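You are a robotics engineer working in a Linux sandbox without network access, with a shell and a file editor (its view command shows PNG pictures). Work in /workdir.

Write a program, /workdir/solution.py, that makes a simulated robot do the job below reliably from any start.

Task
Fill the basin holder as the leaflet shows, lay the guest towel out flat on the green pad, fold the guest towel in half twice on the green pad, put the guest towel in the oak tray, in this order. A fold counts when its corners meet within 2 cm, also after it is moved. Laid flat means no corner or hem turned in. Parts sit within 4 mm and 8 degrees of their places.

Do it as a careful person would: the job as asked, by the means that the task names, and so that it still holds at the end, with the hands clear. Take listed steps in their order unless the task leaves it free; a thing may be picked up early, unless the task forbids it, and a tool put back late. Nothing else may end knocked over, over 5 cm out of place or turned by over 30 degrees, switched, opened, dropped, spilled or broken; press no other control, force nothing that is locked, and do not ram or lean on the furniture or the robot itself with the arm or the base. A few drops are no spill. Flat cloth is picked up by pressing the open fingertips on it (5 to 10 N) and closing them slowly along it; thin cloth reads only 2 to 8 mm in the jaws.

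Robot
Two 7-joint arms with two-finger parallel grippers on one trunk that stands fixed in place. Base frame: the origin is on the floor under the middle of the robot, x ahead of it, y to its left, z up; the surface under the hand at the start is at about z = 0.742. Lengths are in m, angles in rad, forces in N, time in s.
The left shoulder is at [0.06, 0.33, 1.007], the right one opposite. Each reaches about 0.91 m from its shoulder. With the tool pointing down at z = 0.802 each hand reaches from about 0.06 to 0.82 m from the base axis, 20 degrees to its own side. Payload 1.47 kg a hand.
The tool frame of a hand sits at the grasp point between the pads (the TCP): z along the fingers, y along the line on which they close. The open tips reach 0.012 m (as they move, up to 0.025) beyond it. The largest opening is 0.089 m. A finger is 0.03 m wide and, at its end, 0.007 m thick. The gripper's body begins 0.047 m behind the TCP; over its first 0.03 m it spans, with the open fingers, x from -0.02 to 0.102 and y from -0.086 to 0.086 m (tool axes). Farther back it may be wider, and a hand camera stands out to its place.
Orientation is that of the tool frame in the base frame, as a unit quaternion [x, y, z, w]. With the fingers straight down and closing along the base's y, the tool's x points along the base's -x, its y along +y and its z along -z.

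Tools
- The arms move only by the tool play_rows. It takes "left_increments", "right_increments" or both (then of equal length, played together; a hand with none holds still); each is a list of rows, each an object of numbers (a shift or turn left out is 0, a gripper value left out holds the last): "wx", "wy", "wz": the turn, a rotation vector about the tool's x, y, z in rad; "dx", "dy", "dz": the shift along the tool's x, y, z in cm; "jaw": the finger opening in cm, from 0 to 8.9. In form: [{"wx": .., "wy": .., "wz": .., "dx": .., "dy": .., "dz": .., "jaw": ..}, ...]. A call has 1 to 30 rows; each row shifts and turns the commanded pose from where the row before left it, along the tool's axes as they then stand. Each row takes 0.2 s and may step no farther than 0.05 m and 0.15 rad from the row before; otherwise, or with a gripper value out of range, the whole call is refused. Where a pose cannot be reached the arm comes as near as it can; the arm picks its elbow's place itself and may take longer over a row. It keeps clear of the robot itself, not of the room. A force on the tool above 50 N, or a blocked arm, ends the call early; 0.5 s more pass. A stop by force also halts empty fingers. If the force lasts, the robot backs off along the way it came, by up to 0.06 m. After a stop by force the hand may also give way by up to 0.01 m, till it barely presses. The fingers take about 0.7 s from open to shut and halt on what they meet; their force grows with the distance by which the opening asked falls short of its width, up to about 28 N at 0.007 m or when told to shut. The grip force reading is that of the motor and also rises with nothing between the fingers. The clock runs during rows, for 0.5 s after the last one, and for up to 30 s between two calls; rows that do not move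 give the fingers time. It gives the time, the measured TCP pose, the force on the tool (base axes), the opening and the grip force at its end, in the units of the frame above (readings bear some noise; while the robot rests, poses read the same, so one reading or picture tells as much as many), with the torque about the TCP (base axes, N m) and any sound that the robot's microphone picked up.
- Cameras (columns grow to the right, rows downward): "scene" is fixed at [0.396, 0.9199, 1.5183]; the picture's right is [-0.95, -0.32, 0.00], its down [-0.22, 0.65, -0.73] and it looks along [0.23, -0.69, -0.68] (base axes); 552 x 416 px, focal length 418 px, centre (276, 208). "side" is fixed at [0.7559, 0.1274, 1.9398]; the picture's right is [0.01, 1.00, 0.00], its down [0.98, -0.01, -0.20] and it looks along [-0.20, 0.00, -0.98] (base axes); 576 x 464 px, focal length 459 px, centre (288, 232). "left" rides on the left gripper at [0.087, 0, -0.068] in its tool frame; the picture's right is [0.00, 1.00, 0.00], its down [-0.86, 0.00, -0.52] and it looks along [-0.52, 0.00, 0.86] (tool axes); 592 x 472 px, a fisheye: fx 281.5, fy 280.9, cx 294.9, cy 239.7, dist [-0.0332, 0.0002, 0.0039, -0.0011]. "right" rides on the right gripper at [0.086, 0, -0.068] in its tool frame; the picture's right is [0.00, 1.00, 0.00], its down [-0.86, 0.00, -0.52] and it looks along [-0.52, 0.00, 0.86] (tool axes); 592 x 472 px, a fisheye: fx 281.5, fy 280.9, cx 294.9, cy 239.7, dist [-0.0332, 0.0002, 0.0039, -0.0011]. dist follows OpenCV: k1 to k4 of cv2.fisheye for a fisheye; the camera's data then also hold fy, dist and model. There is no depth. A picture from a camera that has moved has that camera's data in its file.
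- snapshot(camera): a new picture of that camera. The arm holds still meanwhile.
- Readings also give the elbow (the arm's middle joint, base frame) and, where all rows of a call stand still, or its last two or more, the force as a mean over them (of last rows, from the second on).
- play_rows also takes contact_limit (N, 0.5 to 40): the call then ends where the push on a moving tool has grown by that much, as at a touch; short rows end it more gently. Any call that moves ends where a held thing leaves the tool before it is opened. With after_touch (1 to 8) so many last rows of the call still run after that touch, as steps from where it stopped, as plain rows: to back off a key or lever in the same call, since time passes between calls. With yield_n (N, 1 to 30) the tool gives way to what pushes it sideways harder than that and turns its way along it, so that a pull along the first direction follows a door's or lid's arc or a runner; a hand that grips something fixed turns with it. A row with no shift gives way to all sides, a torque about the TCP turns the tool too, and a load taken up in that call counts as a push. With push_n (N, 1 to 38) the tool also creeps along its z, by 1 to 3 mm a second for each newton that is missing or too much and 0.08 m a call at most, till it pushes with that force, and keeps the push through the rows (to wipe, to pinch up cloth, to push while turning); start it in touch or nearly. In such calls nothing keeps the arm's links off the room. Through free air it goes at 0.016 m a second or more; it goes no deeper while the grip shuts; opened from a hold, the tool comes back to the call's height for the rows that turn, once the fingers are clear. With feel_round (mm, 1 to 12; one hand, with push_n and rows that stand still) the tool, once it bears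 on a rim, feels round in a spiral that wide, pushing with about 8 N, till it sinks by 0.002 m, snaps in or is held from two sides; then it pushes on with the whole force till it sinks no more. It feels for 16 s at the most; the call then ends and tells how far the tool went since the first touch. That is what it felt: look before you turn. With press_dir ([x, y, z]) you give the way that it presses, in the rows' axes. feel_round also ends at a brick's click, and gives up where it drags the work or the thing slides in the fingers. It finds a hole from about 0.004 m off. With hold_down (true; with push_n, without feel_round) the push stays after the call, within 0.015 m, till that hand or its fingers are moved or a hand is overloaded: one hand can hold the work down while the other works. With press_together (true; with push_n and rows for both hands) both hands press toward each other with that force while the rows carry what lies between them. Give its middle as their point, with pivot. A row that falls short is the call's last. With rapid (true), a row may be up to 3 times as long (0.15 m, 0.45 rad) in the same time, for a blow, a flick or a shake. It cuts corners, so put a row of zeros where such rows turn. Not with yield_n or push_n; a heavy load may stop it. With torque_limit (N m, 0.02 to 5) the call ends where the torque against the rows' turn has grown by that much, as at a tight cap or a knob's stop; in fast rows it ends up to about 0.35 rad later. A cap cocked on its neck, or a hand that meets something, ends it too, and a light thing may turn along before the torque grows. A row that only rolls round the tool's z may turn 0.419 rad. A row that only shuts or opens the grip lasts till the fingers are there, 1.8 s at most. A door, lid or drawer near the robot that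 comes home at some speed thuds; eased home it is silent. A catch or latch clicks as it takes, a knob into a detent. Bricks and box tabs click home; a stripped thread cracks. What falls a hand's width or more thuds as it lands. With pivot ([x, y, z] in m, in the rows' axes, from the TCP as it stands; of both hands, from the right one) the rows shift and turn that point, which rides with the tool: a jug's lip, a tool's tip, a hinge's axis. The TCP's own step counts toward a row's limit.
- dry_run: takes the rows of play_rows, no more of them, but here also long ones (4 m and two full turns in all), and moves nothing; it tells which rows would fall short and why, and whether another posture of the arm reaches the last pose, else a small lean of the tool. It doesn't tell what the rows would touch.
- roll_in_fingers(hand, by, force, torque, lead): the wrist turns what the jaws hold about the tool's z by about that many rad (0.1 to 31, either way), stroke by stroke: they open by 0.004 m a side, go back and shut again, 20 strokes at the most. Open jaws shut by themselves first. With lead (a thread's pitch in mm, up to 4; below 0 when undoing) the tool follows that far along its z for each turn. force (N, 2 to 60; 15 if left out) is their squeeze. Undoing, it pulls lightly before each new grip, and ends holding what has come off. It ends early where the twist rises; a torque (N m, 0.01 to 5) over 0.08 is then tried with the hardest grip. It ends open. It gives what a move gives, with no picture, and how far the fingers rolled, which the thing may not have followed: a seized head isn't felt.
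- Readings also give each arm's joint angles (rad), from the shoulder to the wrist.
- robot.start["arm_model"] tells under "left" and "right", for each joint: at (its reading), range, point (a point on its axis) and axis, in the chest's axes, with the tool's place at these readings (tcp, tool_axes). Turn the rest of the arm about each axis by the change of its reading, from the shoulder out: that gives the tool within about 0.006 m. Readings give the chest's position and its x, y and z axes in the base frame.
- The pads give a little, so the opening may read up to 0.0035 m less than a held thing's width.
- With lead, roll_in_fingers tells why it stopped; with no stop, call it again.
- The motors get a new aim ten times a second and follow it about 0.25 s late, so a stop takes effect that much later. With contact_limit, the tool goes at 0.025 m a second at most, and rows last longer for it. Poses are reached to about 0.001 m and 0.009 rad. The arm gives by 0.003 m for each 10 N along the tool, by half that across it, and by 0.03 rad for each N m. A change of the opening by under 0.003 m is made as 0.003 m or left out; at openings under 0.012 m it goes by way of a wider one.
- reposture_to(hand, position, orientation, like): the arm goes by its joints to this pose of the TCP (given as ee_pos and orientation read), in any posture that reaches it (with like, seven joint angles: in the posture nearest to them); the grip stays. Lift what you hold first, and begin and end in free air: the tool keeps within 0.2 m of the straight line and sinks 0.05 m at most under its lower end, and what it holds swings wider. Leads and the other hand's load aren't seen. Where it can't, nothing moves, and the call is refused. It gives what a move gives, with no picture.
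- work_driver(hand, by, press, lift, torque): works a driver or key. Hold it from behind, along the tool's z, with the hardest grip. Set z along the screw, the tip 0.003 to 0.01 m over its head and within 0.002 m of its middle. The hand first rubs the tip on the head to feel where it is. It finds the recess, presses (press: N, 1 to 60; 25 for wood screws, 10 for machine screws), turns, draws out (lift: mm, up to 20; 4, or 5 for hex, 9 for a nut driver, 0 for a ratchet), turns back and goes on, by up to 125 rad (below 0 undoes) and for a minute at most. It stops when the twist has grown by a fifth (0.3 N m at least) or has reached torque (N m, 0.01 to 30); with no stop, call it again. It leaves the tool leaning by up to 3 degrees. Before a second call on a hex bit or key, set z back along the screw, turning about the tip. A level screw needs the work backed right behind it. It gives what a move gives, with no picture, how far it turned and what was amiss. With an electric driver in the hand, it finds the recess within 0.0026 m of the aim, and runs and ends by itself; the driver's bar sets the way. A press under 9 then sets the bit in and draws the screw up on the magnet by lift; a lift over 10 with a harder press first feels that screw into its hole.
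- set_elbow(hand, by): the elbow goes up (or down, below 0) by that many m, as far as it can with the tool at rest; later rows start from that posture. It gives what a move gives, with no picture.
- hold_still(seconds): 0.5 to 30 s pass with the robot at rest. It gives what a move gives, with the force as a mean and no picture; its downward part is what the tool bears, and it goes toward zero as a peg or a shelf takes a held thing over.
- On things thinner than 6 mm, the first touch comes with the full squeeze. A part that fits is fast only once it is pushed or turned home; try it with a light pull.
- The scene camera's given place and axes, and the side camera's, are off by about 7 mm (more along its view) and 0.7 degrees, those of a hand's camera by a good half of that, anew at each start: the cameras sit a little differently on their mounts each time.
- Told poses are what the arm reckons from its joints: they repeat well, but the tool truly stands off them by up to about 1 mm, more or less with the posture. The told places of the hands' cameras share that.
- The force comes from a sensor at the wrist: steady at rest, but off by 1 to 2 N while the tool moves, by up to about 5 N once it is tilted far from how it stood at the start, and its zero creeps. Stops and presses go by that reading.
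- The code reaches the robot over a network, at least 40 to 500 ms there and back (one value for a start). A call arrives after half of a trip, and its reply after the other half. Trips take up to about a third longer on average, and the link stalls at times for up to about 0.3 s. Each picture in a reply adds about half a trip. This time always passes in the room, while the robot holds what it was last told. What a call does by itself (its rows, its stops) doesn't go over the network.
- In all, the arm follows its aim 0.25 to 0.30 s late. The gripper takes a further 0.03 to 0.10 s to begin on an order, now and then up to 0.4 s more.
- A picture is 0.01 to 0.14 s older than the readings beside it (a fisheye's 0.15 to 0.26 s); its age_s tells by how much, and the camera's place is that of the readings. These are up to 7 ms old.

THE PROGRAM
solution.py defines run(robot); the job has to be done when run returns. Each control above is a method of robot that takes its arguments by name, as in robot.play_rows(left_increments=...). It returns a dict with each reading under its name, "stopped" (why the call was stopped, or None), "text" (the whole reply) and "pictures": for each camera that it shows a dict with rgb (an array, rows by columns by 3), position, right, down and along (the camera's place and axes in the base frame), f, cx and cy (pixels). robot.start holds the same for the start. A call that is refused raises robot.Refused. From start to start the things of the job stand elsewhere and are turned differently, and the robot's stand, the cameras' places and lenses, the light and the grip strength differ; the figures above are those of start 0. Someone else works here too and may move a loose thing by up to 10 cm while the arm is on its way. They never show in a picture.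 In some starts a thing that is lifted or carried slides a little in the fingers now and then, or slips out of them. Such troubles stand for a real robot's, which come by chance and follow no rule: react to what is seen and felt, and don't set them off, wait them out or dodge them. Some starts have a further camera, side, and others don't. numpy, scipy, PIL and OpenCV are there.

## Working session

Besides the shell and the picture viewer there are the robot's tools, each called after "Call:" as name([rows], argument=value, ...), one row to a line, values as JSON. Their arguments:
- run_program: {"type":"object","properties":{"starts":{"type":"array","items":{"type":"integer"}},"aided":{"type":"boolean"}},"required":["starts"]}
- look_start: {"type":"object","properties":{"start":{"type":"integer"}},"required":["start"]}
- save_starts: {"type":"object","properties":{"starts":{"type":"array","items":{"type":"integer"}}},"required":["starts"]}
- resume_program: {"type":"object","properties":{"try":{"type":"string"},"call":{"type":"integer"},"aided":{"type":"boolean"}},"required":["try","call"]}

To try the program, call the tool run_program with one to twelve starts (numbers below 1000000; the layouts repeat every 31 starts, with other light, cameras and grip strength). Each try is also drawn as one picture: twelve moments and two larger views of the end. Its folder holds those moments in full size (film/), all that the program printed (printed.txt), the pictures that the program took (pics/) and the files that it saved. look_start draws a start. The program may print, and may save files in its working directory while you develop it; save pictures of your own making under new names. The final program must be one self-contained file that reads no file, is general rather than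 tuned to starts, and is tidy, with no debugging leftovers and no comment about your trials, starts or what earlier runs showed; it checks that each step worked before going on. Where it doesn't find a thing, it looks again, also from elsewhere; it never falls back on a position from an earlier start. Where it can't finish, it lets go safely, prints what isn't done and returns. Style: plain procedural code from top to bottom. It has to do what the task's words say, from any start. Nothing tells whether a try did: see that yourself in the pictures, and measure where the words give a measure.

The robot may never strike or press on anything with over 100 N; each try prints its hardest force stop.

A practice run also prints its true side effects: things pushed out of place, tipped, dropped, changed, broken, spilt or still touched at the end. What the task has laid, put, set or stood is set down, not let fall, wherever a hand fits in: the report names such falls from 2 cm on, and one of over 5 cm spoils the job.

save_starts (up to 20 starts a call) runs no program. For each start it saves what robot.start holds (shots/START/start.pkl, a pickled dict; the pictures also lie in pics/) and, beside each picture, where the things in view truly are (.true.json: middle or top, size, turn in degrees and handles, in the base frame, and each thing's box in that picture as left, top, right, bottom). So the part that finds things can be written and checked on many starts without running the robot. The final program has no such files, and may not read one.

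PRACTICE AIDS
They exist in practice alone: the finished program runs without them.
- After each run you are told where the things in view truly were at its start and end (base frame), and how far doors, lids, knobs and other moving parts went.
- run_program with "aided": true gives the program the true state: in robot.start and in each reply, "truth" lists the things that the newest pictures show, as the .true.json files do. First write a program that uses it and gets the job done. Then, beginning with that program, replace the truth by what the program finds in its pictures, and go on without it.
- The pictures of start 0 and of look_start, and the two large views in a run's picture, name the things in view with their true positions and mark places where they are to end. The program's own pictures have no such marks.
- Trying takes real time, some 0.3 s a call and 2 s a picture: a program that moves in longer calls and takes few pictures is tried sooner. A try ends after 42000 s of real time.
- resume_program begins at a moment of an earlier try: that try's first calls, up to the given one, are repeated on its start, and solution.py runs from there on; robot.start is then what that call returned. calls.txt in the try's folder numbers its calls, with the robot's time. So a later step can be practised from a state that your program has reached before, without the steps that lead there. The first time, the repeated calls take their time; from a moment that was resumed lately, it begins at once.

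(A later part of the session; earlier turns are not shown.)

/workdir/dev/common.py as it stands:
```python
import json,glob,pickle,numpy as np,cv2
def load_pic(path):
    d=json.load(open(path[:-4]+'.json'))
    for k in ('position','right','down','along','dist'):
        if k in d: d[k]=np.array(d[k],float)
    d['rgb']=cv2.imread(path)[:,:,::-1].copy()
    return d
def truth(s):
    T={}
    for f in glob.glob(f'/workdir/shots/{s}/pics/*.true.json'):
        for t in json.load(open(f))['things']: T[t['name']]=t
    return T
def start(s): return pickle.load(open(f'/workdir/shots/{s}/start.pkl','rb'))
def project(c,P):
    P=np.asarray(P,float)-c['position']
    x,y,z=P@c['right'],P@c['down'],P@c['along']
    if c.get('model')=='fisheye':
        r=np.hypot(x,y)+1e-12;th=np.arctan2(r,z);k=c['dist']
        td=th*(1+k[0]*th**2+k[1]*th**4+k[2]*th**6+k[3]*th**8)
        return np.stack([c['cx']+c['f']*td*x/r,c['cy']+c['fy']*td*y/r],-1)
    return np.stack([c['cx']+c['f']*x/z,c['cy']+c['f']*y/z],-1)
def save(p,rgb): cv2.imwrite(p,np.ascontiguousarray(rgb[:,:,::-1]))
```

```bash
cd /workdir; cat dev/p3_see.py
```

```text
# ---------------------------------------------------------------- seeing rigid things

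CELL = 0.002
CELLS = np.moveaxis(np.mgrid[0.2:1.1:CELL, -0.75:0.8:CELL], 0, -1)


def cell_of(xy):
    """The indices of the cells at these places."""
    index = np.clip(np.rint((np.asarray(xy)[..., :2] - CELLS[0, 0]) / CELL), 0, np.array(CELLS.shape[:2]) - 1).astype(int)
    return index[..., 0], index[..., 1]


def cells_near(xy, reach):
    (top, bottom), (first, last) = cell_of([xy[:2] - reach, xy[:2] + reach])
    return CELLS[top:bottom + 1, first:last + 1]


def map_table(views):
    """Note the cells that show bare table or pad, and those of the table that are clear of the leaflet."""
    bare, shown = 0.0, 0.0
    for view in views:
        pixels = project(view, on_z(CELLS, TABLE_Z))
        bare, shown = bare + sample(pad_colour(view) | table_colour(view), pixels), shown + sample(view["free"], pixels)
    bare = largest(ndimage.binary_opening(ndimage.binary_closing(bare > 0.5 * shown + 0.1, iterations=2), iterations=4))
    x, y = np.moveaxis(pad_local(CELLS), -1, 0)
    if "table" not in known:
        paper = (tinted(BEAKER, views, on_z(CELLS, TABLE_Z)) > 0.3) & (x > 0)
        paper = ndimage.binary_opening(ndimage.binary_closing(paper, np.ones((21, 21))), np.ones((41, 41)))
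        known["table"] = (x > -PAD_HALF[0] - 0.02) & (x < 0.42) & (y < np.percentile(y[bare & (x < 0)], 99) - 0.01) & ~paper
    known["bare"] = bare & known["table"]


def placed(frame, points):
    """Points given in a frame (origin, axes), in the base frame."""
    return frame[0] + np.asarray(points, float) @ frame[1].T


def within(frame, points):
    """Points of the base frame, in a frame."""
    return (np.asarray(points, float) - frame[0]) @ frame[1]


def level_at(xy):
    return PAD_Z if (np.abs(pad_local(xy)) < PAD_HALF).all() else TABLE_Z


def upright(xy, yaw=0.0):
    return at(xy, level_at(xy)), spin(yaw * UP)


def fallen(name, xy, yaw):
    """The frame of a part that lies with its middle at this place and its top toward yaw."""
    thickness, _, height = THINGS[name]["size"]
    return at(xy - heading(yaw) * height / 2, level_at(xy) + thickness / 2), spin(yaw * UP) @ spin([0, np.pi / 2, 0])


def lies(frame):
    return frame[1][2, 2] < 0.5


def middle_of(name, frame):
    return placed(frame, THINGS[name]["size"][2] / 2 * UP)


def ring(radius, z, angles, x=0.0):
    """Points on a level circle, and its way at each."""
    return on_z([x, 0] + radius * heading(angles).T, z), on_z(heading(angles + np.pi / 2).T, 0.0)


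def segment(a, b, count):
    """Points on a straight edge, clear of its ends, and its way at each."""
    a, b = np.array(a, float), np.array(b, float)
    return a + np.linspace(0.12, 0.88, count)[:, None] * (b - a), np.tile(unit(b - a), (count, 1))


def rectangle(length, width, z, x=0.0):
    corners = [(x + a * length / 2, b * width / 2, z) for a, b in ((1, 1), (-1, 1), (-1, -1), (1, -1))]
    return [segment(a, b, 4 + int(np.hypot(a[0] - b[0], a[1] - b[1]) / 0.008)) for a, b in zip(corners, np.roll(corners, 1, 0))]


def round_edges(thing, eye):
    (foot, low), (waist, high), (top, height) = thing["rings"]
    facing, arc = bearing(eye), np.linspace(-1, 1, 12)
    edges = [ring(top, height, facing + np.pi + np.linspace(-1, 1, 24) * (3.0 if top > 0.02 else 1.6))]
    if eye[2] < height:
        edges = [ring(top, height, facing + 1.1 * arc)]
    if np.hypot(*eye[:2]) > 1.5 * waist + 0.15 * abs(eye[2]):
        graze = np.arccos(waist / np.hypot(*eye[:2]))
        edges += [segment(at(foot * heading(side), low), at(waist * heading(side), high), 12) for side in (facing - graze, facing + graze)]
        edges.append(ring(foot, low, facing + np.pi * (eye[2] < 0) + 1.1 * arc))
        edges += [ring(waist, z, facing + 0.8 * arc[::2] + 0.07) for z in thing.get("label", ())]
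    return edges


def soap_edges(thing, eye):
    """The edges of the faces that look toward the eye, and those of the label."""
    half, middle = np.array(thing["size"]) / 2, thing["size"][2] / 2 * UP
    edges = []
    for axis in range(3):
        first, second = np.eye(3)[axis - 1], np.eye(3)[axis - 2]
        for normals in ((a * first, b * second) for a in (1, -1) for b in (1, -1)):
            centre, reach = middle + sum(normals) * half, np.eye(3)[axis] * half
            if max(normal @ unit(eye - centre) for normal in normals) > 0.15:
                edges.append(segment(centre - reach, centre + reach, 4 + int(half[axis] / 0.004)))
    if abs(unit(eye - middle)[0]) > 0.4:
        edges += [segment((np.sign(eye[0]) * half[0], -0.02, z), (np.sign(eye[0]) * half[0], 0.02, z), 8) for z in thing["label"]]
    return edges


def edges_of(name, eye):
    """Points on the edges that a thing shows to an eye, and the edges' ways, all in the thing's frame."""
    thing = THINGS[name]
    if name in PARTS:
        edges = soap_edges(thing, eye) if name == SOAP else round_edges(thing, eye)
    else:
        edges = rectangle(*thing["size"])
    for part in PARTS if name == HOLDER else ():
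        socket, bore, height = THINGS[part]["socket"], THINGS[part]["bore"], thing["size"][2]
        if part not in known["seated"]:
            edges += rectangle(*bore, height, socket) if part == SOAP else [ring(bore / 2, height, np.arange(16) * np.pi / 8, socket)]
    return np.concatenate([points for points, _ in edges]), np.concatenate([ways for _, ways in edges])


def gap_to(name, frame, points):
    """About how far outside a thing each of these points lies."""
    size, local = np.array(THINGS[name]["size"]), within(frame, points)
    beside = (np.abs(local[..., :2]) - size[:2] / 2).max(-1)
    if "rings" in THINGS[name]:
        beside = np.hypot(local[..., 0], local[..., 1]) - size[0] / 2
    if name == TRAY:  # only its rim is in the way
        beside = np.abs(beside + 0.003) - 0.003
    return np.maximum(beside, np.abs(local[..., 2] - size[2] / 2) - size[2] / 2)


def held_frame(hand_pose=None):
    """The frame of the part in the left hand, if that is in this pose."""
    point, axes = hand_pose or pose("left")
    return point + axes @ known["held"]["offset"], axes @ known["held"]["turn"]


def unhidden(eye, points, but):
    """Which of these points no part but the one named hides from the eye."""
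    frames = dict(known["frames"], **({known["held"]["name"]: held_frame()} if "held" in known else {}))
    sights = points[:, None] + np.linspace(0.01, 0.8, 40)[:, None] * (eye - points)[:, None]
    clear = points[:, 2] > (TABLE_Z + THINGS[HOLDER]["size"][2] + 0.003) * (but in known["seated"])
    for name in PARTS:
        if name != but and name in frames:
            clear &= gap_to(name, frames[name], sights).min(1) > 0.002
    return clear


def likeness(view, name, pixels):
    """From 0 to 1, how much each of these pixels has a thing's tint."""
    red, blue, red_spread, blue_spread = THINGS[name]["tint"]
    off = ((sample(view["red"], pixels) - red) / red_spread) ** 2 + ((sample(view["blue"], pixels) - blue) / blue_spread) ** 2
    return np.exp(-off ** 2)


def match_edges(view, name, frame, reach):
    """For a thing's edge points in a view: those points, the edge pixels within reach, the normals, the contrasts."""
    eye = camera_pose(view)[0]
    local, ways = edges_of(name, within(frame, eye))
    points = placed(frame, local)
    pixels = project(view, points)
    normals = across((project(view, points + 1e-4 * ways @ frame[1].T) - pixels).T).T
    normals /= np.linalg.norm(normals, axis=1, keepdims=True) + 1e-12
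    width = 1.5 + reach * view["f"] / np.linalg.norm(points - eye, axis=1).mean()
    offsets = np.arange(-width - 2, width + 2.1, 0.25)
    lines = pixels[:, None] + offsets[:, None] * normals[:, None]
    colours = sample(view["rgb"], lines)
    change = ndimage.gaussian_filter1d(colours, 3.0, axis=1, order=1) * 4 / (colours.mean((1, 2))[:, None, None] + 15)
    slope = np.linalg.norm(change - 0.6 * change.mean(-1, keepdims=True), axis=-1)
    peaks = (slope >= np.roll(slope, 1, 1)) & (slope > np.roll(slope, -1, 1)) & (np.abs(offsets) <= width)
    own = 0.4 + ndimage.maximum_filter1d(likeness(view, name, lines), 21, axis=1)
    best = np.argmax(peaks * own * np.sqrt(slope) * np.exp(-0.7 * (offsets / width) ** 2), axis=1)
    each = np.arange(len(points))
    seen = (sample(view["free"], lines).min(1) > 0.9) & unhidden(eye, points, name)
    return local[seen], lines[each, best][seen], normals[seen], (slope * peaks)[each, best][seen]


def match_all(view, name, frame, reach):
    """As match_edges, with the parts in the holder counted as belonging to it."""
    matches = [match_edges(view, name, frame, reach)]
    for part in known["seated"] if name == HOLDER else ():
        seat = [THINGS[part]["socket"], 0, SOCKET_FLOOR]
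        local, found, normals, contrasts = match_edges(view, part, (placed(frame, seat), frame[1]), reach)
        matches.append((local[::2] + seat, found[::2], normals[::2], contrasts[::2]))
    return [np.concatenate(column) for column in zip(*matches)]


def fit(name, views, frame, freedom, reaches=(0.005, 0.003, 0.001)):
    """Move a frame till the thing's edges lie on those in the views. Gives it, and how well they match, from 0 to 1.

    Each row of freedom is a shift and a turn in the base frame, of the size that may be expected."""
    def moved(values):
        twist = values @ freedom
        return frame[0] + twist[:3], spin(twist[3:]) @ frame[1]

    def misses(values):
        now = moved(values)
        return np.concatenate([((project(view, placed(now, local)) - found) * normals).sum(1)
                               for view, (local, found, normals, _) in zip(views, matches)])

    values = np.zeros(len(freedom))
    for reach in reaches:
        matches = [match_all(view, name, moved(values), reach) for view in views]
        weights = np.minimum(1, np.concatenate([match[3] for match in matches]) / 0.03)
        if len(weights) < 12:
            return frame, 0.0
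        values = least_squares(lambda values: np.r_[weights * misses(values), 0.5 * values], values,
                               loss="cauchy", f_scale=0.4 + 250 * reach, max_nfev=15).x
    return moved(values), np.mean(weights * np.exp(-(misses(values) / 1.2) ** 4))


def on_table(name, frame):
    """The ways in which a thing on the table can be off."""
    sizes = [0.005, 0.005, 0.0005 * (name == HOLDER), 0, 0, 0.1 * ("rings" not in THINGS[name] or lies(frame))]
    return np.diag(sizes)[np.flatnonzero(sizes)]


def tinted(name, views, points):
    """For each of a two-dimensional array of points, how much it has the thing's tint in the views that show it."""
    total, count = 0.0, 0.2
    for view in views:
        pixels = project(view, points)
        shown = sample(view["free"], pixels)
        if points.size < 100:
            shown = shown * unhidden(camera_pose(view)[0], points.reshape(-1, 3), name).reshape(shown.shape)
        total, count = total + shown * likeness(view, name, pixels), count + shown
    return total / count


def shows_tint(name, views, frame):
    """From 0 to 1, how much a thing's upper end has its tint, if it is in this frame."""
    length, width, height = THINGS[name]["size"]
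    marks = [(0, 0, height - below) for below in (0.003, 0.007, 0.015, 0.025)]
    if name == BEAKER:
        marks = ring(width / 2 - 0.001, height, np.arange(12) * np.pi / 6)[0]
    if name not in PARTS:
        marks = [(x, y * (width / 2 - 0.004), height) for x in np.linspace(-0.45, 0.45, 8) * length for y in (1, -1)]
    return min(1.0, np.percentile(tinted(name, views, placed(frame, [marks])), 70) / 0.4)


def spots(name, views, cells, level, half, count):
    """The places and turns at which a level rectangle, disc or rim best explains a thing's tint over these cells."""
    prints = (tinted(name, views, on_z(cells, TABLE_Z + level)) * known["table"][cell_of(cells)]).astype(np.float32)
    reach = int(np.linalg.norm(half) / CELL) + 8
    grid = np.moveaxis(np.mgrid[-reach:reach + 1, -reach:reach + 1], 0, -1) * CELL
    yaws, scores = np.arange(0, np.pi, 0.006 / max(half)) if len(half) == 2 else [0.0], []
    for yaw in yaws:
        local = np.abs(grid @ np.array([heading(yaw), across(heading(yaw))]).T)
        beyond = (local - half).max(-1) if len(half) == 2 else np.linalg.norm(local, axis=-1) - half[0]
        inside, halo = beyond < -0.001, (beyond > 0.004) & (beyond < 0.013)
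        if name == BEAKER and len(half) == 1:
            inside = np.abs(beyond - 0.001) < 0.0013
        scores.append(cv2.filter2D(prints, -1, inside / inside.sum() - halo / halo.sum(), borderType=cv2.BORDER_CONSTANT))
    turns, scores, found = np.argmax(scores, axis=0), np.max(scores, axis=0), []
    while len(found) < count and scores.max() > 0.15:
        best = np.unravel_index(scores.argmax(), scores.shape)
        found.append((cells[best], yaws[turns[best]]))
        scores[np.linalg.norm(cells - cells[best], axis=-1) < max(half)] = 0
    return found


def verified(name, views, guess):
    """A guess at a thing's frame after fitting, and its merit from 0 to 1: how well its edges and its tint match."""
    frame, match = fit(name, views, guess, on_table(name, guess))
    return frame, match * (0.65 + 0.35 * shows_tint(name, views, frame))


def locate(name, views, cells, least=0.55):
    """The frame of a thing that stands or lies over these cells, or None if no place has this merit."""
    thing = THINGS[name]
    length, width, height = thing["size"]
    half = [thing["rings"][2][0]] if "rings" in thing else [length / 2, width / 2]
    guesses = [upright(xy, yaw + turn) for xy, yaw in spots(name, views, cells, height - 0.001, half, 4)
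               for turn in ((0, np.pi) if name == HOLDER else (0,))]
    if name in PARTS:
        guesses += [fallen(name, xy, yaw + turn) for xy, yaw in spots(name, views, cells, length * 0.7, [height / 2, width / 2], 2)
                    for turn in np.arange(0, 6, np.pi / 2 if name == SOAP else np.pi)]
    results = [verified(name, views, guess) for guess in guesses]
    frame, merit = max(results, key=lambda result: result[1] - 0.05 * lies(result[0]), default=(None, 0))
    if frame and merit < 0.8:
        results = [verified(name, views, (frame[0] + shift * at(heading(angle), 0), frame[1]))
                   for shift in ((0.006,) if name in PARTS else (0.011, 0.022)) for angle in np.arange(6) * np.pi / 3]
        frame, merit = max(results + [(frame, merit)], key=lambda result: result[1])
    dbg("locate", name, frame and (frame[0], lies(frame)), sorted([(round(m, 2), int(lies(f))) for f, m in results])[::-1][:3])  #DBG
    known["last"] = results  #DBG
    return frame if merit > least else None
```

```bash
cd /workdir; cat dev/p3_holder.py
```

```text
# ---------------------------------------------------------------- planning grips

OVER_ALL = TABLE_Z + 0.122  # above every part, in the holder or not
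OVER_HOLDER = TABLE_Z + 0.047
WIDE = 0.088


def hand_points(width):
    """Points on the hand's outside in the tool frame, at this opening."""
    tip, half = tip_reach(width), width / 2
    fingers = [(x, side * (half + y), tip - back) for x in (-0.016, 0, 0.016) for side in (1, -1)
               for y, back in ((0, 0), (0.008, 0), (0, 0.02), (0.014, 0.02), (0.026, 0.04), (0.041, 0.058))]
    body = [(x, y, -0.047) for x in np.linspace(-0.02, 0.102, 8)
            for y in np.linspace(-1, 1, 9) * (half + 0.041 if x < 0.03 else 0.05)]
    wrist = [(*(0.048 * heading(angle)), z) for angle in np.arange(12) * np.pi / 6 for z in (-0.08, -0.12, -0.16, -0.2, -0.25)]
    return np.array(fingers + body + wrist)


def clearance(points, *but):
    """How far these points keep from all things but those named."""
    return min([gap_to(name, frame, points).min() for name, frame in known["frames"].items() if name not in but] + [1.0])


def best_pose(names, point, yaws, pitch, width, depth, facing=None):
    """The cheapest pose at this pitch that has the point so deep between the pads, and its cost; None if there is none.

    It keeps clear of all but the things named. Poses with the camera turned away from the place facing cost more."""
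    best, least = None, np.inf
    for yaw in yaws:
        axes = tool(yaw, pitch)
        tcp = point - depth * axes[:, 2]
        roll = abs(roll_of("left", tcp, axes))
        if roll < 2.85 and in_reach("left", tcp, axes) and in_reach("left", tcp + 0.125 * UP, axes):
            points = placed((tcp, axes), hand_points(width))
            room = clearance(points, *names)
            cost = 0.03 * roll + 40 * max(0, 0.012 - room) + 0.5 * abs(pitch)
            cost += 0 if facing is None else max(0, heading(yaw) @ (point - facing)[:2])
            if room > 0.002 and points[:, 2].min() > level_at(point) and cost < least:
                best, least = (tcp, axes), cost
    return best, least


def grip_yaws(name, frame, narrow):
    """The turns of the hand in which it can hold a standing part."""
    if "rings" in THINGS[name]:
        return np.arange(24) * np.pi / 12
    return bearing(frame[1][:, 0]) + narrow * np.pi / 2 + np.array([0, np.pi])


def grip_ways(name, goal, narrow):
    """The ways to bring a part into the frame goal: the hand's turns and its pitch at first, and the same at last."""
    frame, pitches = known["frames"][name], np.r_[0, np.arange(-0.3, 1.2, 0.1)]
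    if not lies(frame):
        return [(grip_yaws(name, frame, narrow), pitch, grip_yaws(name, goal, narrow), pitch) for pitch in pitches]
    top = bearing(frame[1][:, 2])
    if lies(goal):
        return [([top + turn], pitch, [bearing(goal[1][:, 2]) + turn], pitch) for pitch in pitches for turn in (0, np.pi)]
    return [([top + turn], pitch, grip_yaws(name, goal, narrow), pitch + np.pi / 2 - turn)
            for turn, pitch in ((0, -0.35), (0, -0.5), (np.pi, 0.8), (np.pi, 0.95))]


def plan_move(name, goal, tips=False, narrow=False):
    """The poses for taking a part and for leaving it in the frame goal, and its width; or None.

    With tips it is held by its top between the fingertips; with narrow, by its narrow way."""
    thing, frame = THINGS[name], known["frames"][name]
    thickness, width, length = thing["size"]
    width = thickness if narrow else width
    height, depth = (length - 0.009, 0.016) if tips else (thing["grip"], 0.01)
    if lies(frame):
        height = length / 2 if lies(goal) else min(height, length - 0.014)
    best, least = None, np.inf
    for yaws, pitch, last_yaws, last_pitch in grip_ways(name, goal, narrow):
        deep = max(depth, lies(frame) * (0.025 + (0.016 * abs(np.sin(pitch)) + 0.001 - thickness / 2) / np.cos(pitch)))
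        take, cost = best_pose([name], placed(frame, height * UP), yaws, pitch, width + 0.02, deep)
        if cost < least and deep < 0.03:
            leave, more = best_pose([name], placed(goal, height * UP), last_yaws, last_pitch, width + 0.012, deep,
                                    known["frames"][HOLDER][0])
            if cost + more < least and inverse("left", *leave) is not None:
                best, least = (take, leave, width), cost + more
    return best


def seat_of(name):
    holder = known["frames"][HOLDER]
    return placed(holder, [THINGS[name]["socket"], 0, SOCKET_FLOOR]), holder[1]


def free_places(name, reach=0.52):
    """Bare places near the holder and at about this reach, the best first."""
    room = ndimage.distance_transform_edt(known["bare"]) * CELL
    for other, frame in known["frames"].items():
        if other != name:
            room = np.minimum(room, gap_to(other, frame, on_z(CELLS, TABLE_Z + 0.01)))
    step = np.abs((np.abs(pad_local(CELLS)) - PAD_HALF).max(-1))
    merit = np.minimum(room, 0.08) - 0.1 * np.abs(np.linalg.norm(CELLS - shoulder("left")[:2], axis=-1) - reach)
    merit -= 0.03 * np.linalg.norm(CELLS - known["frames"][HOLDER][0][:2], axis=-1) + (step < 0.04) + (room < 0.04)
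    places = []
    while len(places) < 12 and (not places or merit.max() > -0.5):
        places.append(CELLS[np.unravel_index(merit.argmax(), merit.shape)])
        merit[np.linalg.norm(CELLS - places[-1], axis=-1) < 0.05] = -9
    return places


# ---------------------------------------------------------------- finding the holder and the parts

def hover(point, axes, extra=0.0):
    """The pose straight over this one with the whole hand above all parts."""
    return point + UP * max(0.0, OVER_ALL + extra - placed((point, axes), hand_points(0.05))[:, 2].min()), axes


def rise(hands):
    """Lift empty hands above all parts and bring their elbows up."""
    sunk = [hand for hand in hands if abs(known["reply"][hand + "_joint angles"][2]) > 0.7]
    tops = {hand: hover(*known["aim"][hand], 0.05 * (hand in sunk)) for hand in hands}
    low = {hand: [top] for hand, top in tops.items() if top[0][2] > aimed(hand)[2] + 0.003}
    if low:
        move(low, speed=0.12)
    for hand in sunk:
        if inverse(hand, *known["aim"][hand]) is not None:
            reposture(hand, *known["aim"][hand])


def side_views(turn=0):
    """Look over the table's left side from three places, other ones at each turn."""
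    views = []
    for x, y, yaw, lean in ((0.62, 0.24, 0.0, 0.45), (0.53, 0.47, 0.0, 0.45), (0.45, 0.38, -1.2, 0.2)):
        rise(["left"])
        point = np.array([x, y, 1.06]) + 0.05 * at(heading(2.0 * turn) * (turn > 0), 0)
        go({"left": [(point, tool(yaw + 0.5 * np.sin(2.0 * turn), lean))]}, jaw=WIDE, rest=2)
        views.append(look("left"))
    return views


def close_view(point, axes):
    """Look at a point from just above all parts, with the fingers wide open."""
    rise(["left"])
    go({"left": [hover(point - 0.08 * axes[:, 2], axes)]}, jaw=WIDE, rest=3)
    return look("left")


def holder_view():
    """Look at the holder across its length, so that no part in it hides another."""
    middle, axes = known["frames"][HOLDER]
    return close_view(*leaning("left", at(middle, OVER_ALL - 0.02), easy_yaw("left", middle, bearing(axes[:, 1]))))


def note(name, frame):
    """Keep a thing's frame. With the holder's go those of the parts in it, and the place where it belongs."""
    if name == HOLDER:
        frame = at(frame[0], np.clip(frame[0][2], TABLE_Z, PAD_Z)), frame[1]
        if HOLDER not in known["frames"] or np.linalg.norm(frame[0] - known["frames"][HOLDER][0]) > 0.025:
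            known["home"] = frame
    known["frames"][name] = frame
    known["frames"].update({part: seat_of(part) for part in known["seated"]})


def track(name, views, reach=0.2):
    """Bring a thing's frame up to date, seeking it within reach if it has moved. Gives how far it was off, or None."""
    old = known["frames"][name]
    frame, match = fit(name, views, old, on_table(name, old), (0.003, 0.002, 0.001))
    dbg("track", name, frame[0] - old[0], round(match, 2))  #DBG
    if match < (0.72 if name == HOLDER else 0.6):
        other = locate(name, views, cells_near(old[0], reach), max(0.72, match + 0.15))
        if other is None and match < 0.55:
            return None
        frame = other or frame
    note(name, frame)
    marks = np.diag(THINGS[name]["size"]) / 2
    return np.linalg.norm(placed(frame, marks) - placed(old, marks), axis=1).max()


def is_seated(name, views):
    """Whether the views show this part standing at the bottom of its socket."""
    seat = seat_of(name)
    frame, match = fit(name, views, seat, 0.001 * np.eye(6)[:2], (0.003, 0.002, 0.001))
    dbg("seated?", name, frame[0] - seat[0], round(match, 2), round(float(shows_tint(name, views, frame)), 2))  #DBG
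    return match > 0.75 - 0.3 * shows_tint(name, views, frame) and np.linalg.norm(frame[0] - seat[0]) < 0.005


def take_stock(views=()):
    """Find the holder and the parts, looking again from elsewhere for those that are missed."""
    cells, views = cells_near(pad_point(0.03, 0.36), 0.43), list(views)
    for turn in range(3):
        views += side_views(turn) if turn or not views else []
        map_table(views)
        if HOLDER not in known["frames"] or track(HOLDER, views, 0.4) is None:
            holder = locate(HOLDER, views, cells)
            if holder is None:
                continue
            note(HOLDER, holder)
        known["seated"] = [name for name in PARTS if is_seated(name, views)]
        for name in PARTS:
            known["frames"].pop(name, None)
            frame = seat_of(name) if name in known["seated"] else locate(name, views, cells)
            if name in known["seated"] or frame and gap_to(HOLDER, known["frames"][HOLDER], frame[0] + 0.01 * UP) > -0.005:
                note(name, frame)
        dbg_truth("stock")  #DBG
        if all(name in known["frames"] for name in PARTS):
            return
    if HOLDER not in known["frames"]:
        raise Trouble("the holder was not found")


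# ---------------------------------------------------------------- filling the holder

def take_part(name, goal, **way):
    """Look at a part from close by and grip it. Gives the tool axes for leaving it in the frame goal."""
    for _ in range(4):
        plan = plan_move(name, goal, **way)
        if plan is None:
            raise Trouble("there is no way to grip the %s" % name)
        (point, axes), leave, width = plan
        dbg("plan", name, [(p[0], round(bearing(p[1][:, 0]), 2), round(np.arcsin(p[1][2, 0]), 2)) for p in plan[:2]])  #DBG
        before, view = known["frames"][name], close_view(point, axes)
        off = track(name, [view])
        if off is None:
            raise Trouble("the %s is no longer where it was" % name)
        if off < 0.006:
            break
    else:
        raise Trouble("the %s does not stay in its place" % name)
    frame = known["frames"][name]
    point, axes = placed(frame, within(before, point)), frame[1] @ before[1].T @ axes
    go({"left": [hover(point, axes)]}, jaw=min(WIDE, width + 0.02), speed=0.12, rest=1)
    go({"left": [at(point, min(aimed("left")[2], point[2] + 0.04))]}, speed=0.1)
    if not move({"left": [point]}, contact_limit=6.0) and aimed("left")[2] > point[2] + 0.004:
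        raise Trouble("the fingers met something on their way to the %s" % name)
    set_jaws(["left"], 0.0)
    if not -0.005 - 0.01 * ("label" in THINGS[name] and "rings" in THINGS[name]) < opening("left") - width < 0.004:
        raise Trouble("the fingers missed the %s" % name)
    known["held"] = dict(name=name, width=opening("left") + 0.001, offset=within(pose("left"), frame[0]) * [1, 0, 1],
                         turn=axes.T @ frame[1], leave=leave[1])
    del known["frames"][name]
    look("left"); dbg_truth("gripped %.4f" % opening("left"), name)  #DBG
    return leave[1]


def still_held():
    return "held" in known and opening("left") > 0.6 * known["held"]["width"]


def pose_for(foot, axes):
    """The hand's pose with these axes that has the held part's foot at this point."""
    return foot - axes @ known["held"]["offset"], axes


def carry_over(xy, axes):
    """Lift the held part no higher than the things on its way ask for, and bring its foot over this place."""
    name, (point, now) = known["held"]["name"], known["aim"]["left"]
    if lies(held_frame()):
        go({"left": [at(point, OVER_ALL + 0.09)]}, speed=0.1)
        go({"left": [pose_for(at(xy, OVER_ALL + 0.03), axes)]}, speed=0.15, rest=3)
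        return
    start = held_frame((point, now))[0]
    end = pose_for(at(xy, start[2]), axes)
    turn = roll_of("left", *end) + outward("left", end[0]) - roll_of("left", point, now) - outward("left", point)
    radius, height = THINGS[name]["size"][1] / 2, THINGS[name]["size"][2]
    outside = np.concatenate([ring(radius, z, np.arange(12) * np.pi / 6)[0] for z in (0, height / 2, height)])
    for z in (OVER_HOLDER, TABLE_Z + 0.065, TABLE_Z + 0.1, OVER_ALL):
        way = [pose_for(at(start[:2] + share * (xy - start[:2]), z), spin(share * turn * UP) @ now)
               for share in np.linspace(0, 1, 25)]
        rooms = [clearance(np.r_[placed(stop, hand_points(known["held"]["width"])), placed(held_frame(stop), outside)])
                 for stop in way]
        if min(rooms) > max(0.006, min(0.013, 0.9 * rooms[0], 0.9 * rooms[-1])):
            break
    dbg("carry at", round(z - TABLE_Z, 3), round(min(rooms), 3))  #DBG
    go({"left": [at(point, way[0][0][2])]}, speed=0.07)
    go({"left": way[6:-1:6] + [pose_for(at(xy, z), axes)]}, speed=0.15, ease=True, rest=3)
    if not still_held():
        raise Trouble("the %s slipped out of the fingers" % name)


def lower_till_touch(z, limit):
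    """Lower the held part till it bears on something, its foot no farther than to z. Tells whether it does."""
    move({"left": [aimed("left", (z - held_frame()[0][2]) * UP)]}, speed=0.02, contact_limit=limit)
    return "changed by as much" in (known["reply"]["stopped"] or "")


def open_and_rise():
    """Let go of the part that stands in place, and lift the hand off it."""
    set_jaws(["left"], min(WIDE, known.pop("held")["width"] + 0.012))
    go({"left": [aimed("left", 0.025 * UP)]}, speed=0.06)
    rise(["left"])


def set_down(foot, axes):
    """Leave the held part on a free place."""
    carry_over(foot[:2], axes)
    go({"left": [pose_for(foot + 0.03 * UP, axes)]}, speed=0.1)
    lower_till_touch(foot[2] - 0.012, 3.0)
    open_and_rise()


def aim_at_socket(name, axes):
    """Bring the held part's foot just over its socket by sight. The tool axes are given in the holder's frame."""
    for _ in range(4):
        off = track(HOLDER, [look("left")])
        dbg_truth("aim", HOLDER)  #DBG
        if off is None:
            raise Trouble("the holder is no longer where it was")
        seat, holder_axes = seat_of(name)
        if off > 0.008:
            carry_over(seat[:2], holder_axes @ axes)
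            continue
        z = held_frame()[0][2]
        go({"left": [pose_for(at(seat, level), holder_axes @ axes) for level in (z, OVER_HOLDER)]}, speed=0.08, rest=3)
        if z < TABLE_Z + 0.07:
            return
    raise Trouble("the holder does not stay in its place")


def insert(name, axes):
    """Carry the held part over its socket, and push it home."""
    carry_over(seat_of(name)[0][:2], axes)
    axes = known["frames"][HOLDER][1].T @ axes
    for twist in (0.0, 0.035, -0.035):
        aim_at_socket(name, spin(twist * UP) @ axes)
        floor = seat_of(name)[0][2]
        lower_till_touch(floor - 0.008, 6.0)
        look("left"); dbg_truth("pushed %.4f" % (held_frame()[0][2] - floor), name)  #DBG
        if held_frame()[0][2] > floor + 0.011 and still_held():
            play({"left": [{"dz": 0.0}] * 10}, push_n=8.0, feel_round=4.0, press_dir=(-pose("left")[1][2]).tolist())
            known["aim"]["left"] = pose("left")
            dbg_truth("felt %.4f" % (held_frame()[0][2] - floor), name)  #DBG
        if floor + 0.002 < held_frame()[0][2] < floor + 0.017 and still_held():
            lower_till_touch(floor - 0.006, 8.0)
        if not still_held() or held_frame()[0][2] < floor + 0.015:
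            open_and_rise()
            return
        go({"left": [aimed("left", 0.015 * UP)]}, speed=0.04, rest=3)
    raise Trouble("the %s does not go into its socket" % name)


def move_aside(name):
    """Bring a part to where it can be gripped for its socket: it lies, or it is hemmed in or far away."""
    if lies(known["frames"][name]):
        moves = [(upright(xy, outward("left", xy)), {}) for xy in free_places(name, 0.62)]
        moves += [(fallen(name, xy, outward("left", xy) + turn), {}) for xy in free_places(name) for turn in (1.8, -1.8)]
    else:
        moves = [(upright(xy, outward("left", xy)), dict(tips=tips, narrow=narrow))
                 for tips in (False, True) for narrow in (False, True) for xy in free_places(name)]
    for goal, way in moves:
        if plan_move(name, goal, **way):
            set_down(goal[0], take_part(name, goal, **way))
            return
    raise Trouble("there is no way to grip the %s" % name)


def put_in_holder(name):
    """One try at bringing a part into its socket, or at least to where it can be gripped for that."""
    if name not in known["frames"]:
        raise Trouble("the %s was not found" % name)
    if lies(known["frames"][name]) or plan_move(name, seat_of(name)) is None:
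        move_aside(name)
        take_stock()
        return
    insert(name, take_part(name, seat_of(name)))
    known["seated"].append(name)
    note(name, seat_of(name))
    views = [holder_view()]
    dbg_truth("released", name)  #DBG
    if track(HOLDER, views) is None or not is_seated(name, views):
        raise Trouble("the %s is not seen in its socket" % name)


def free_the_hand():
    """After a mishap: set down what the left hand still holds, or else open it and lift it."""
    known["aim"]["left"] = pose("left")
    if still_held():
        held = known["held"]
        xy = free_places(held["name"])[0]
        axes = tool(outward("left", xy), np.arcsin(held["leave"][2, 0]))
        set_down(at(xy, level_at(xy) + lies((None, axes @ held["turn"])) * THINGS[held["name"]]["size"][0] / 2), axes)
    else:
        known.pop("held", None)
        set_jaws(["left"], min(WIDE, opening("left") + 0.012))
    rise(["left"])


def fill_holder(views):
    """Put the parts in the holder in the leaflet's order, and see them all there."""
    take_stock(views)
    mishap = False
    for _ in range(16):
        try:
            if mishap:
                free_the_hand()
                take_stock()
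            missing, mishap = [name for name in PARTS if name not in known["seated"]], False
            if not missing:
                return
            put_in_holder(missing[0])
        except Trouble as trouble:
            print("Trying again, as", trouble)
            dbg("TROUBLE", trouble)  #DBG
            mishap = True
    raise Trouble("not all parts could be put in the holder")


def holder_side(frame):
    """How far to the left of the pad's middle the holder begins."""
    length, width, _ = THINGS[HOLDER]["size"]
    return pad_local(placed(frame, [(a * length / 2, b * width / 2, 0) for a in (1, -1) for b in (1, -1)]))[:, 1].min()


def make_room():
    """If the holder stands on the pad, slide it aside by its end, no farther than it may be off its place."""
    frame, home = known["frames"][HOLDER], known["home"]
    if holder_side(frame) > 0.245:
        return
    goals = [(at(home[0][:2] + shift * pad_axes()[:, 1], frame[0][2]), spin(turn * UP) @ home[1])
             for shift in np.arange(0.0, 0.0421, 0.007) for turn in np.linspace(-0.36, 0.36, 13)]
    goal = max(goals, key=lambda goal: min(holder_side(goal), 0.26) - 0.02 * np.linalg.norm(turn_between(frame[1], goal[1]))
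               - 0.1 * np.linalg.norm(goal[0] - frame[0]))
    yaws = bearing(frame[1][:, 0]) + np.array([0, np.pi])
    grip, _ = min((best_pose([HOLDER, SOAP], placed(frame, [0.108, 0, 0.027]), yaws, pitch, WIDE, 0.002)
                   for pitch in np.arange(-0.3, 0.8, 0.1)), key=lambda result: result[1])
    dbg("nudge", holder_side(frame), holder_side(goal), grip and grip[0])  #DBG
    if grip is None:
        return
    if (track(HOLDER, [close_view(*grip)]) or 1.0) > 0.004:
        raise Trouble("the holder has moved")
    go({"left": [hover(*grip), grip[0] + 0.04 * UP]}, speed=0.1)
    go({"left": [grip[0]]}, contact_limit=6.0)
    set_jaws(["left"], 0.0)
    if abs(opening("left") - THINGS[HOLDER]["size"][1]) < 0.005:
        end = placed(goal, within(frame, grip[0])) + 0.001 * UP, goal[1] @ frame[1].T @ grip[1]
        move({"left": [end]}, speed=0.02, contact_limit=20.0)
        turn = wrap(bearing(pose("left")[1][:, 0]) - bearing(grip[1][:, 0]))
        known["frames"][HOLDER] = placed(pose("left"), within(grip, frame[0])), spin(turn * UP) @ frame[1]
        note(HOLDER, known["frames"][HOLDER])
    set_jaws(["left"], WIDE)
    rise(["left"])
    dbg_truth("nudged", HOLDER)  #DBG
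```

```bash
cd /workdir; cat dev/dbg.py; cat dev/e10.py; cat dev/ov.py; cat dev/off.py; cat dev/lg.sh
```

```text
import time as _time, pickle as _pickle
_D={'t0':_time.time(),'n':0,'truth':{}}
def dbg(*a):
    np.set_printoptions(precision=3,suppress=True,linewidth=200)
    with open('log.txt','a') as f: print(f"[{known['reply']['time']:.0f}/{_time.time()-_D['t0']:.0f} c{_D['n']}]",*a,file=f)
def dbg_reply(control,r):
    _D['n']+=1
    if 'left_ee_pos' in r:
        with open('joints.txt','a') as f: print(_D['n'],control,*[f"{h[0]} {np.round(r[h+'_ee_pos'],2).tolist()} {np.round(r[h+'_joint angles'],2).tolist()} e{r[h+'_elbow'][2]:.2f}".replace(', ',',') for h in HANDS],file=f)
    if 'truth' in r: _D['truth'].update({t['name']:t for t in r['truth']})
    if control=='snapshot':
        with open('snaps.txt','a') as f: print(repr(dict(n=_D['n'],pose={h:[x.tolist() for x in pose(h)] for h in HANDS},open={h:opening(h) for h in HANDS},truth=[{k:v for k,v in t.items() if k not in('box','size')} for t in r.get('truth',[])],held={k:np.asarray(v).tolist() for k,v in known.get('held',{}).items()},frames={k:[x.tolist() for x in v] for k,v in known['frames'].items()},seated=known['seated'])),file=f)
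    for line in r['text'].split('\n'):
        if not line.startswith(('time','left_','right_','chest','left joints','right joints','taken','stops so far')): dbg('   !',control,line[:150])
def dbg_state(tag,hands=None):
    r=known['reply'];t=_D['truth'].get('guest towel',{})
    dbg(tag,*[f"{h[0]}{np.round(r[h+'_ee_pos'],3).tolist()} F{r[h+'_force']} o{r[h+'_opening']*1000:.1f}" for h in (hands or HANDS)])
    if t: dbg('      T',str(t['own_corners']).replace(' ','').replace('0.','.'),t['lies_open'],t['top_z'],{k:v for k,v in t.items() if k not in('own_corners','lies_open','top_z','name','corners','centre','box')} or '')
def dbg_image(tag,im):
    cv2.imwrite(f"d{_D['n']:03d}_{tag}.png",np.ascontiguousarray(np.clip(im,0,255).astype(np.uint8)[...,::-1]))
def dbg_dump(tag,obj):
    _pickle.dump(obj,open(f"d{_D['n']:03d}_{tag}.pkl",'wb'))


def dbg_map(cells):
    im=np.zeros(cells.shape+(3,),np.uint8); im[cells]=(170,100,190)
    px=lambda p:(int(round((p[1]-CELLS[0,0,1])/CELL)),int(round((p[0]-CELLS[0,0,0])/CELL)))
    cv2.polylines(im,[np.array([px(pad_point(a*PAD_HALF[0],b*PAD_HALF[1])) for a,b in((1,1),(1,-1),(-1,-1),(-1,1))])],True,(0,160,0),1)
    if cells.sum()>500:
        for t in tips_of(cells): cv2.circle(im,px(t['place']),3,(255,255,0),-1)
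    for c in _D['truth'].get('guest towel',{}).get('own_corners',[]): cv2.circle(im,px(c),6,(0,255,255),1)
    dbg_image('map',im[::-1,::-1][70:420,60:560]); dbg_state('seen',[]) 


def dbg_fit(*a): pass
_N={'toothbrush tube':'tube','tooth beaker':'beak','mouthwash bottle':'blue','hand cream bottle':'pink','wrapped soap':'soap','basin holder':'hold'}
def dbg_truth(tag,name=None):
    out=[]
    for n in ([name] if name else _N):
        t=_D['truth'].get(n)
        f=held_frame() if known.get('held',{}).get('name')==n else known['frames'].get(n)
        if not t: continue
        e='?' if f is None else np.round(1000*(placed(f,[0,0,THINGS[n]['size'][2]/2])-t['centre'])).astype(int).tolist()
        out.append(f"{_N[n]}{e}"+(f" tilt{t['tilt']} foot{t['foot_top_z'][0]}" if name or t['tilt']>3 else '')+(f" yaw{(np.degrees(bearing(f[1][:,0]))-t['yaw']+90)%180-90:.1f}" if f is not None and n in(SOAP,HOLDER) else ''))
    dbg(tag,'ERR',*out)
def run(robot):
    wake(robot)
    if "truth" in robot.start: _D['truth'].update({t['name']:t for t in robot.start['truth']})
    try:
        views=find_pad()
        go({'right':[(np.array([0.4,-0.4,1.02]),tool(0.0))]})
        more=side_views(); calibrate(views+more)
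        fill_holder([v for v in views if v['hand']=='left']+more)
        make_room(); take_stock(); dbg('END',known['seated'],holder_side(known['frames'][HOLDER]))
    except Trouble as e: dbg('FAILED',e); print('FAILED',e)
# ov.py run start pic name ... : overlay
import sys; sys.path.insert(0,'/workdir/dev')
from off import *
def pic(run,n,hand='left'): return S.view_of(hand,load_pic(f'/workdir/runs/{run}/pics/{n:03d}_{hand}.png'))
def draw(v,items,scale=1):
    im=v['rgb'].astype(np.uint8)[...,::-1].copy(); im[~v['free']]=im[~v['free']]//2+np.array([60,0,0],np.uint8)
    im=cv2.resize(im,None,fx=scale,fy=scale,interpolation=cv2.INTER_CUBIC)
    for n,f in items:
        P=S.placed(f,S.edges_of(n,S.within(f,S.camera_pose(v)[0]))[0])
        for p in S.project(v,P): cv2.circle(im,tuple(np.rint((p+.5)*scale-.5).astype(int)),1,(0,0,255),-1)
    return im
def snaps(run):
    """list of (snap dict, picture number)"""
    L=[eval(l) for l in open(f'/workdir/runs/{run}/snaps.txt')]
    F=sorted(f for f in glob.glob(f'/workdir/runs/{run}/pics/*.png') if not f.split('/')[-1].startswith('000'))
    assert len(L)==len(F),(len(L),len(F))
    return {d['n']:dict(d,file=f) for d,f in zip(L,F)}
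def restore(sn):
    from scipy.spatial.transform import Rotation
    S.known['frames']={k:(np.array(v[0]),np.array(v[1])) for k,v in sn['frames'].items()}
    S.known['seated']=list(sn['seated'])
    S.known.pop('held',None)
    if sn['held']: S.known['held']={k:(np.array(v) if k in('offset','turn') else v) for k,v in sn['held'].items()}
    r=dict(S.known['reply'])
    for h in S.HANDS:
        r[h+'_ee_pos']=sn['pose'][h][0]; r[h+'_orientation']=Rotation.from_matrix(np.array(sn['pose'][h][1])).as_quat(); r[h+'_opening']=sn['open'][h]
    S.known['reply']=r
    hand='left' if 'left' in sn['file'] else 'right'
    return S.view_of(hand,load_pic(sn['file']))
def prep(run):
    s=int(run.split('start')[1]); setup(s,run)
    V=views(run)[:6]; views(run,'right')
    S.map_table(V)
    return snaps(run)
# offline harness: from off import *  -> S (namespace of the program's parts)
import sys,re,glob,types; sys.path.insert(0,'/workdir/dev')
from common import load_pic,truth,start
from mont import mont
import numpy as np,cv2
np.set_printoptions(precision=4,suppress=True,linewidth=200)
S=types.ModuleType('S')
import os
src=''.join(open(f'/workdir/dev/{n}.py').read() for n in('p0_head','p1_motion','p2_camera','p3_see','p3_holder','p4_towel') if os.path.exists(f'/workdir/dev/{n}.py'))
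S.dbg=lambda *a:None; S.dbg_state=S.dbg_map=S.dbg_fit=S.dbg_truth=S.dbg
exec(compile(src,'S','exec'),S.__dict__)
def setup(s=0,run=None):
    class R: pass
    R.start=start(s if s<40 else s%31); S.wake(R)
    if run:
        v=np.array(eval(re.findall(r'calibrated (\[[^\]]*\])',open(f'/workdir/runs/{run}/log.txt').read())[0]))/1000
        S.known['pad']=v[:3]; S.known['mount']={'left':v[3:9],'right':v[9:15]}
def views(run,hand='left'):
    return [dict(S.view_of(hand,load_pic(f)),file=f[-12:-4]) for f in sorted(glob.glob(f'/workdir/runs/{run}/pics/*_{hand}.png'))]
#!/bin/bash
# lg.sh rundir [from] [to]: compact log
python3 - "$@" <<'P'
import sys,re
L=open(f'/workdir/runs/{sys.argv[1]}/log.txt').read().split('\n')
a=int(sys.argv[2]) if len(sys.argv)>2 else 0; b=int(sys.argv[3]) if len(sys.argv)>3 else 9999
skip=False;out=[]
for l in L:
    m=re.match(r'\[(\d+)/(\d+) c(\d+)\] (.*)',l)
    if not m:
        if l and out and not skip: out[-1]+=' '+l.strip()[:150]
        continue
    if not a<=int(m[3])<=b: skip=True; continue
    t=m[4].replace('np.float64','').replace('array','').replace(', ',',').replace('0.','.')
    t=re.sub(r'(\.\d{3})\d+',r'\1',t)
    if t.strip().startswith('T '):
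        if not skip: out[-1]+=' '+t.strip()
        continue
    skip=t.startswith(('above','opened')) 
    if t.startswith('seen'): t='seen'
    if not skip: out.append(f'{m[1]}s c{m[3]} '+t.strip()[:170])
print('\n'.join(out))
P
```

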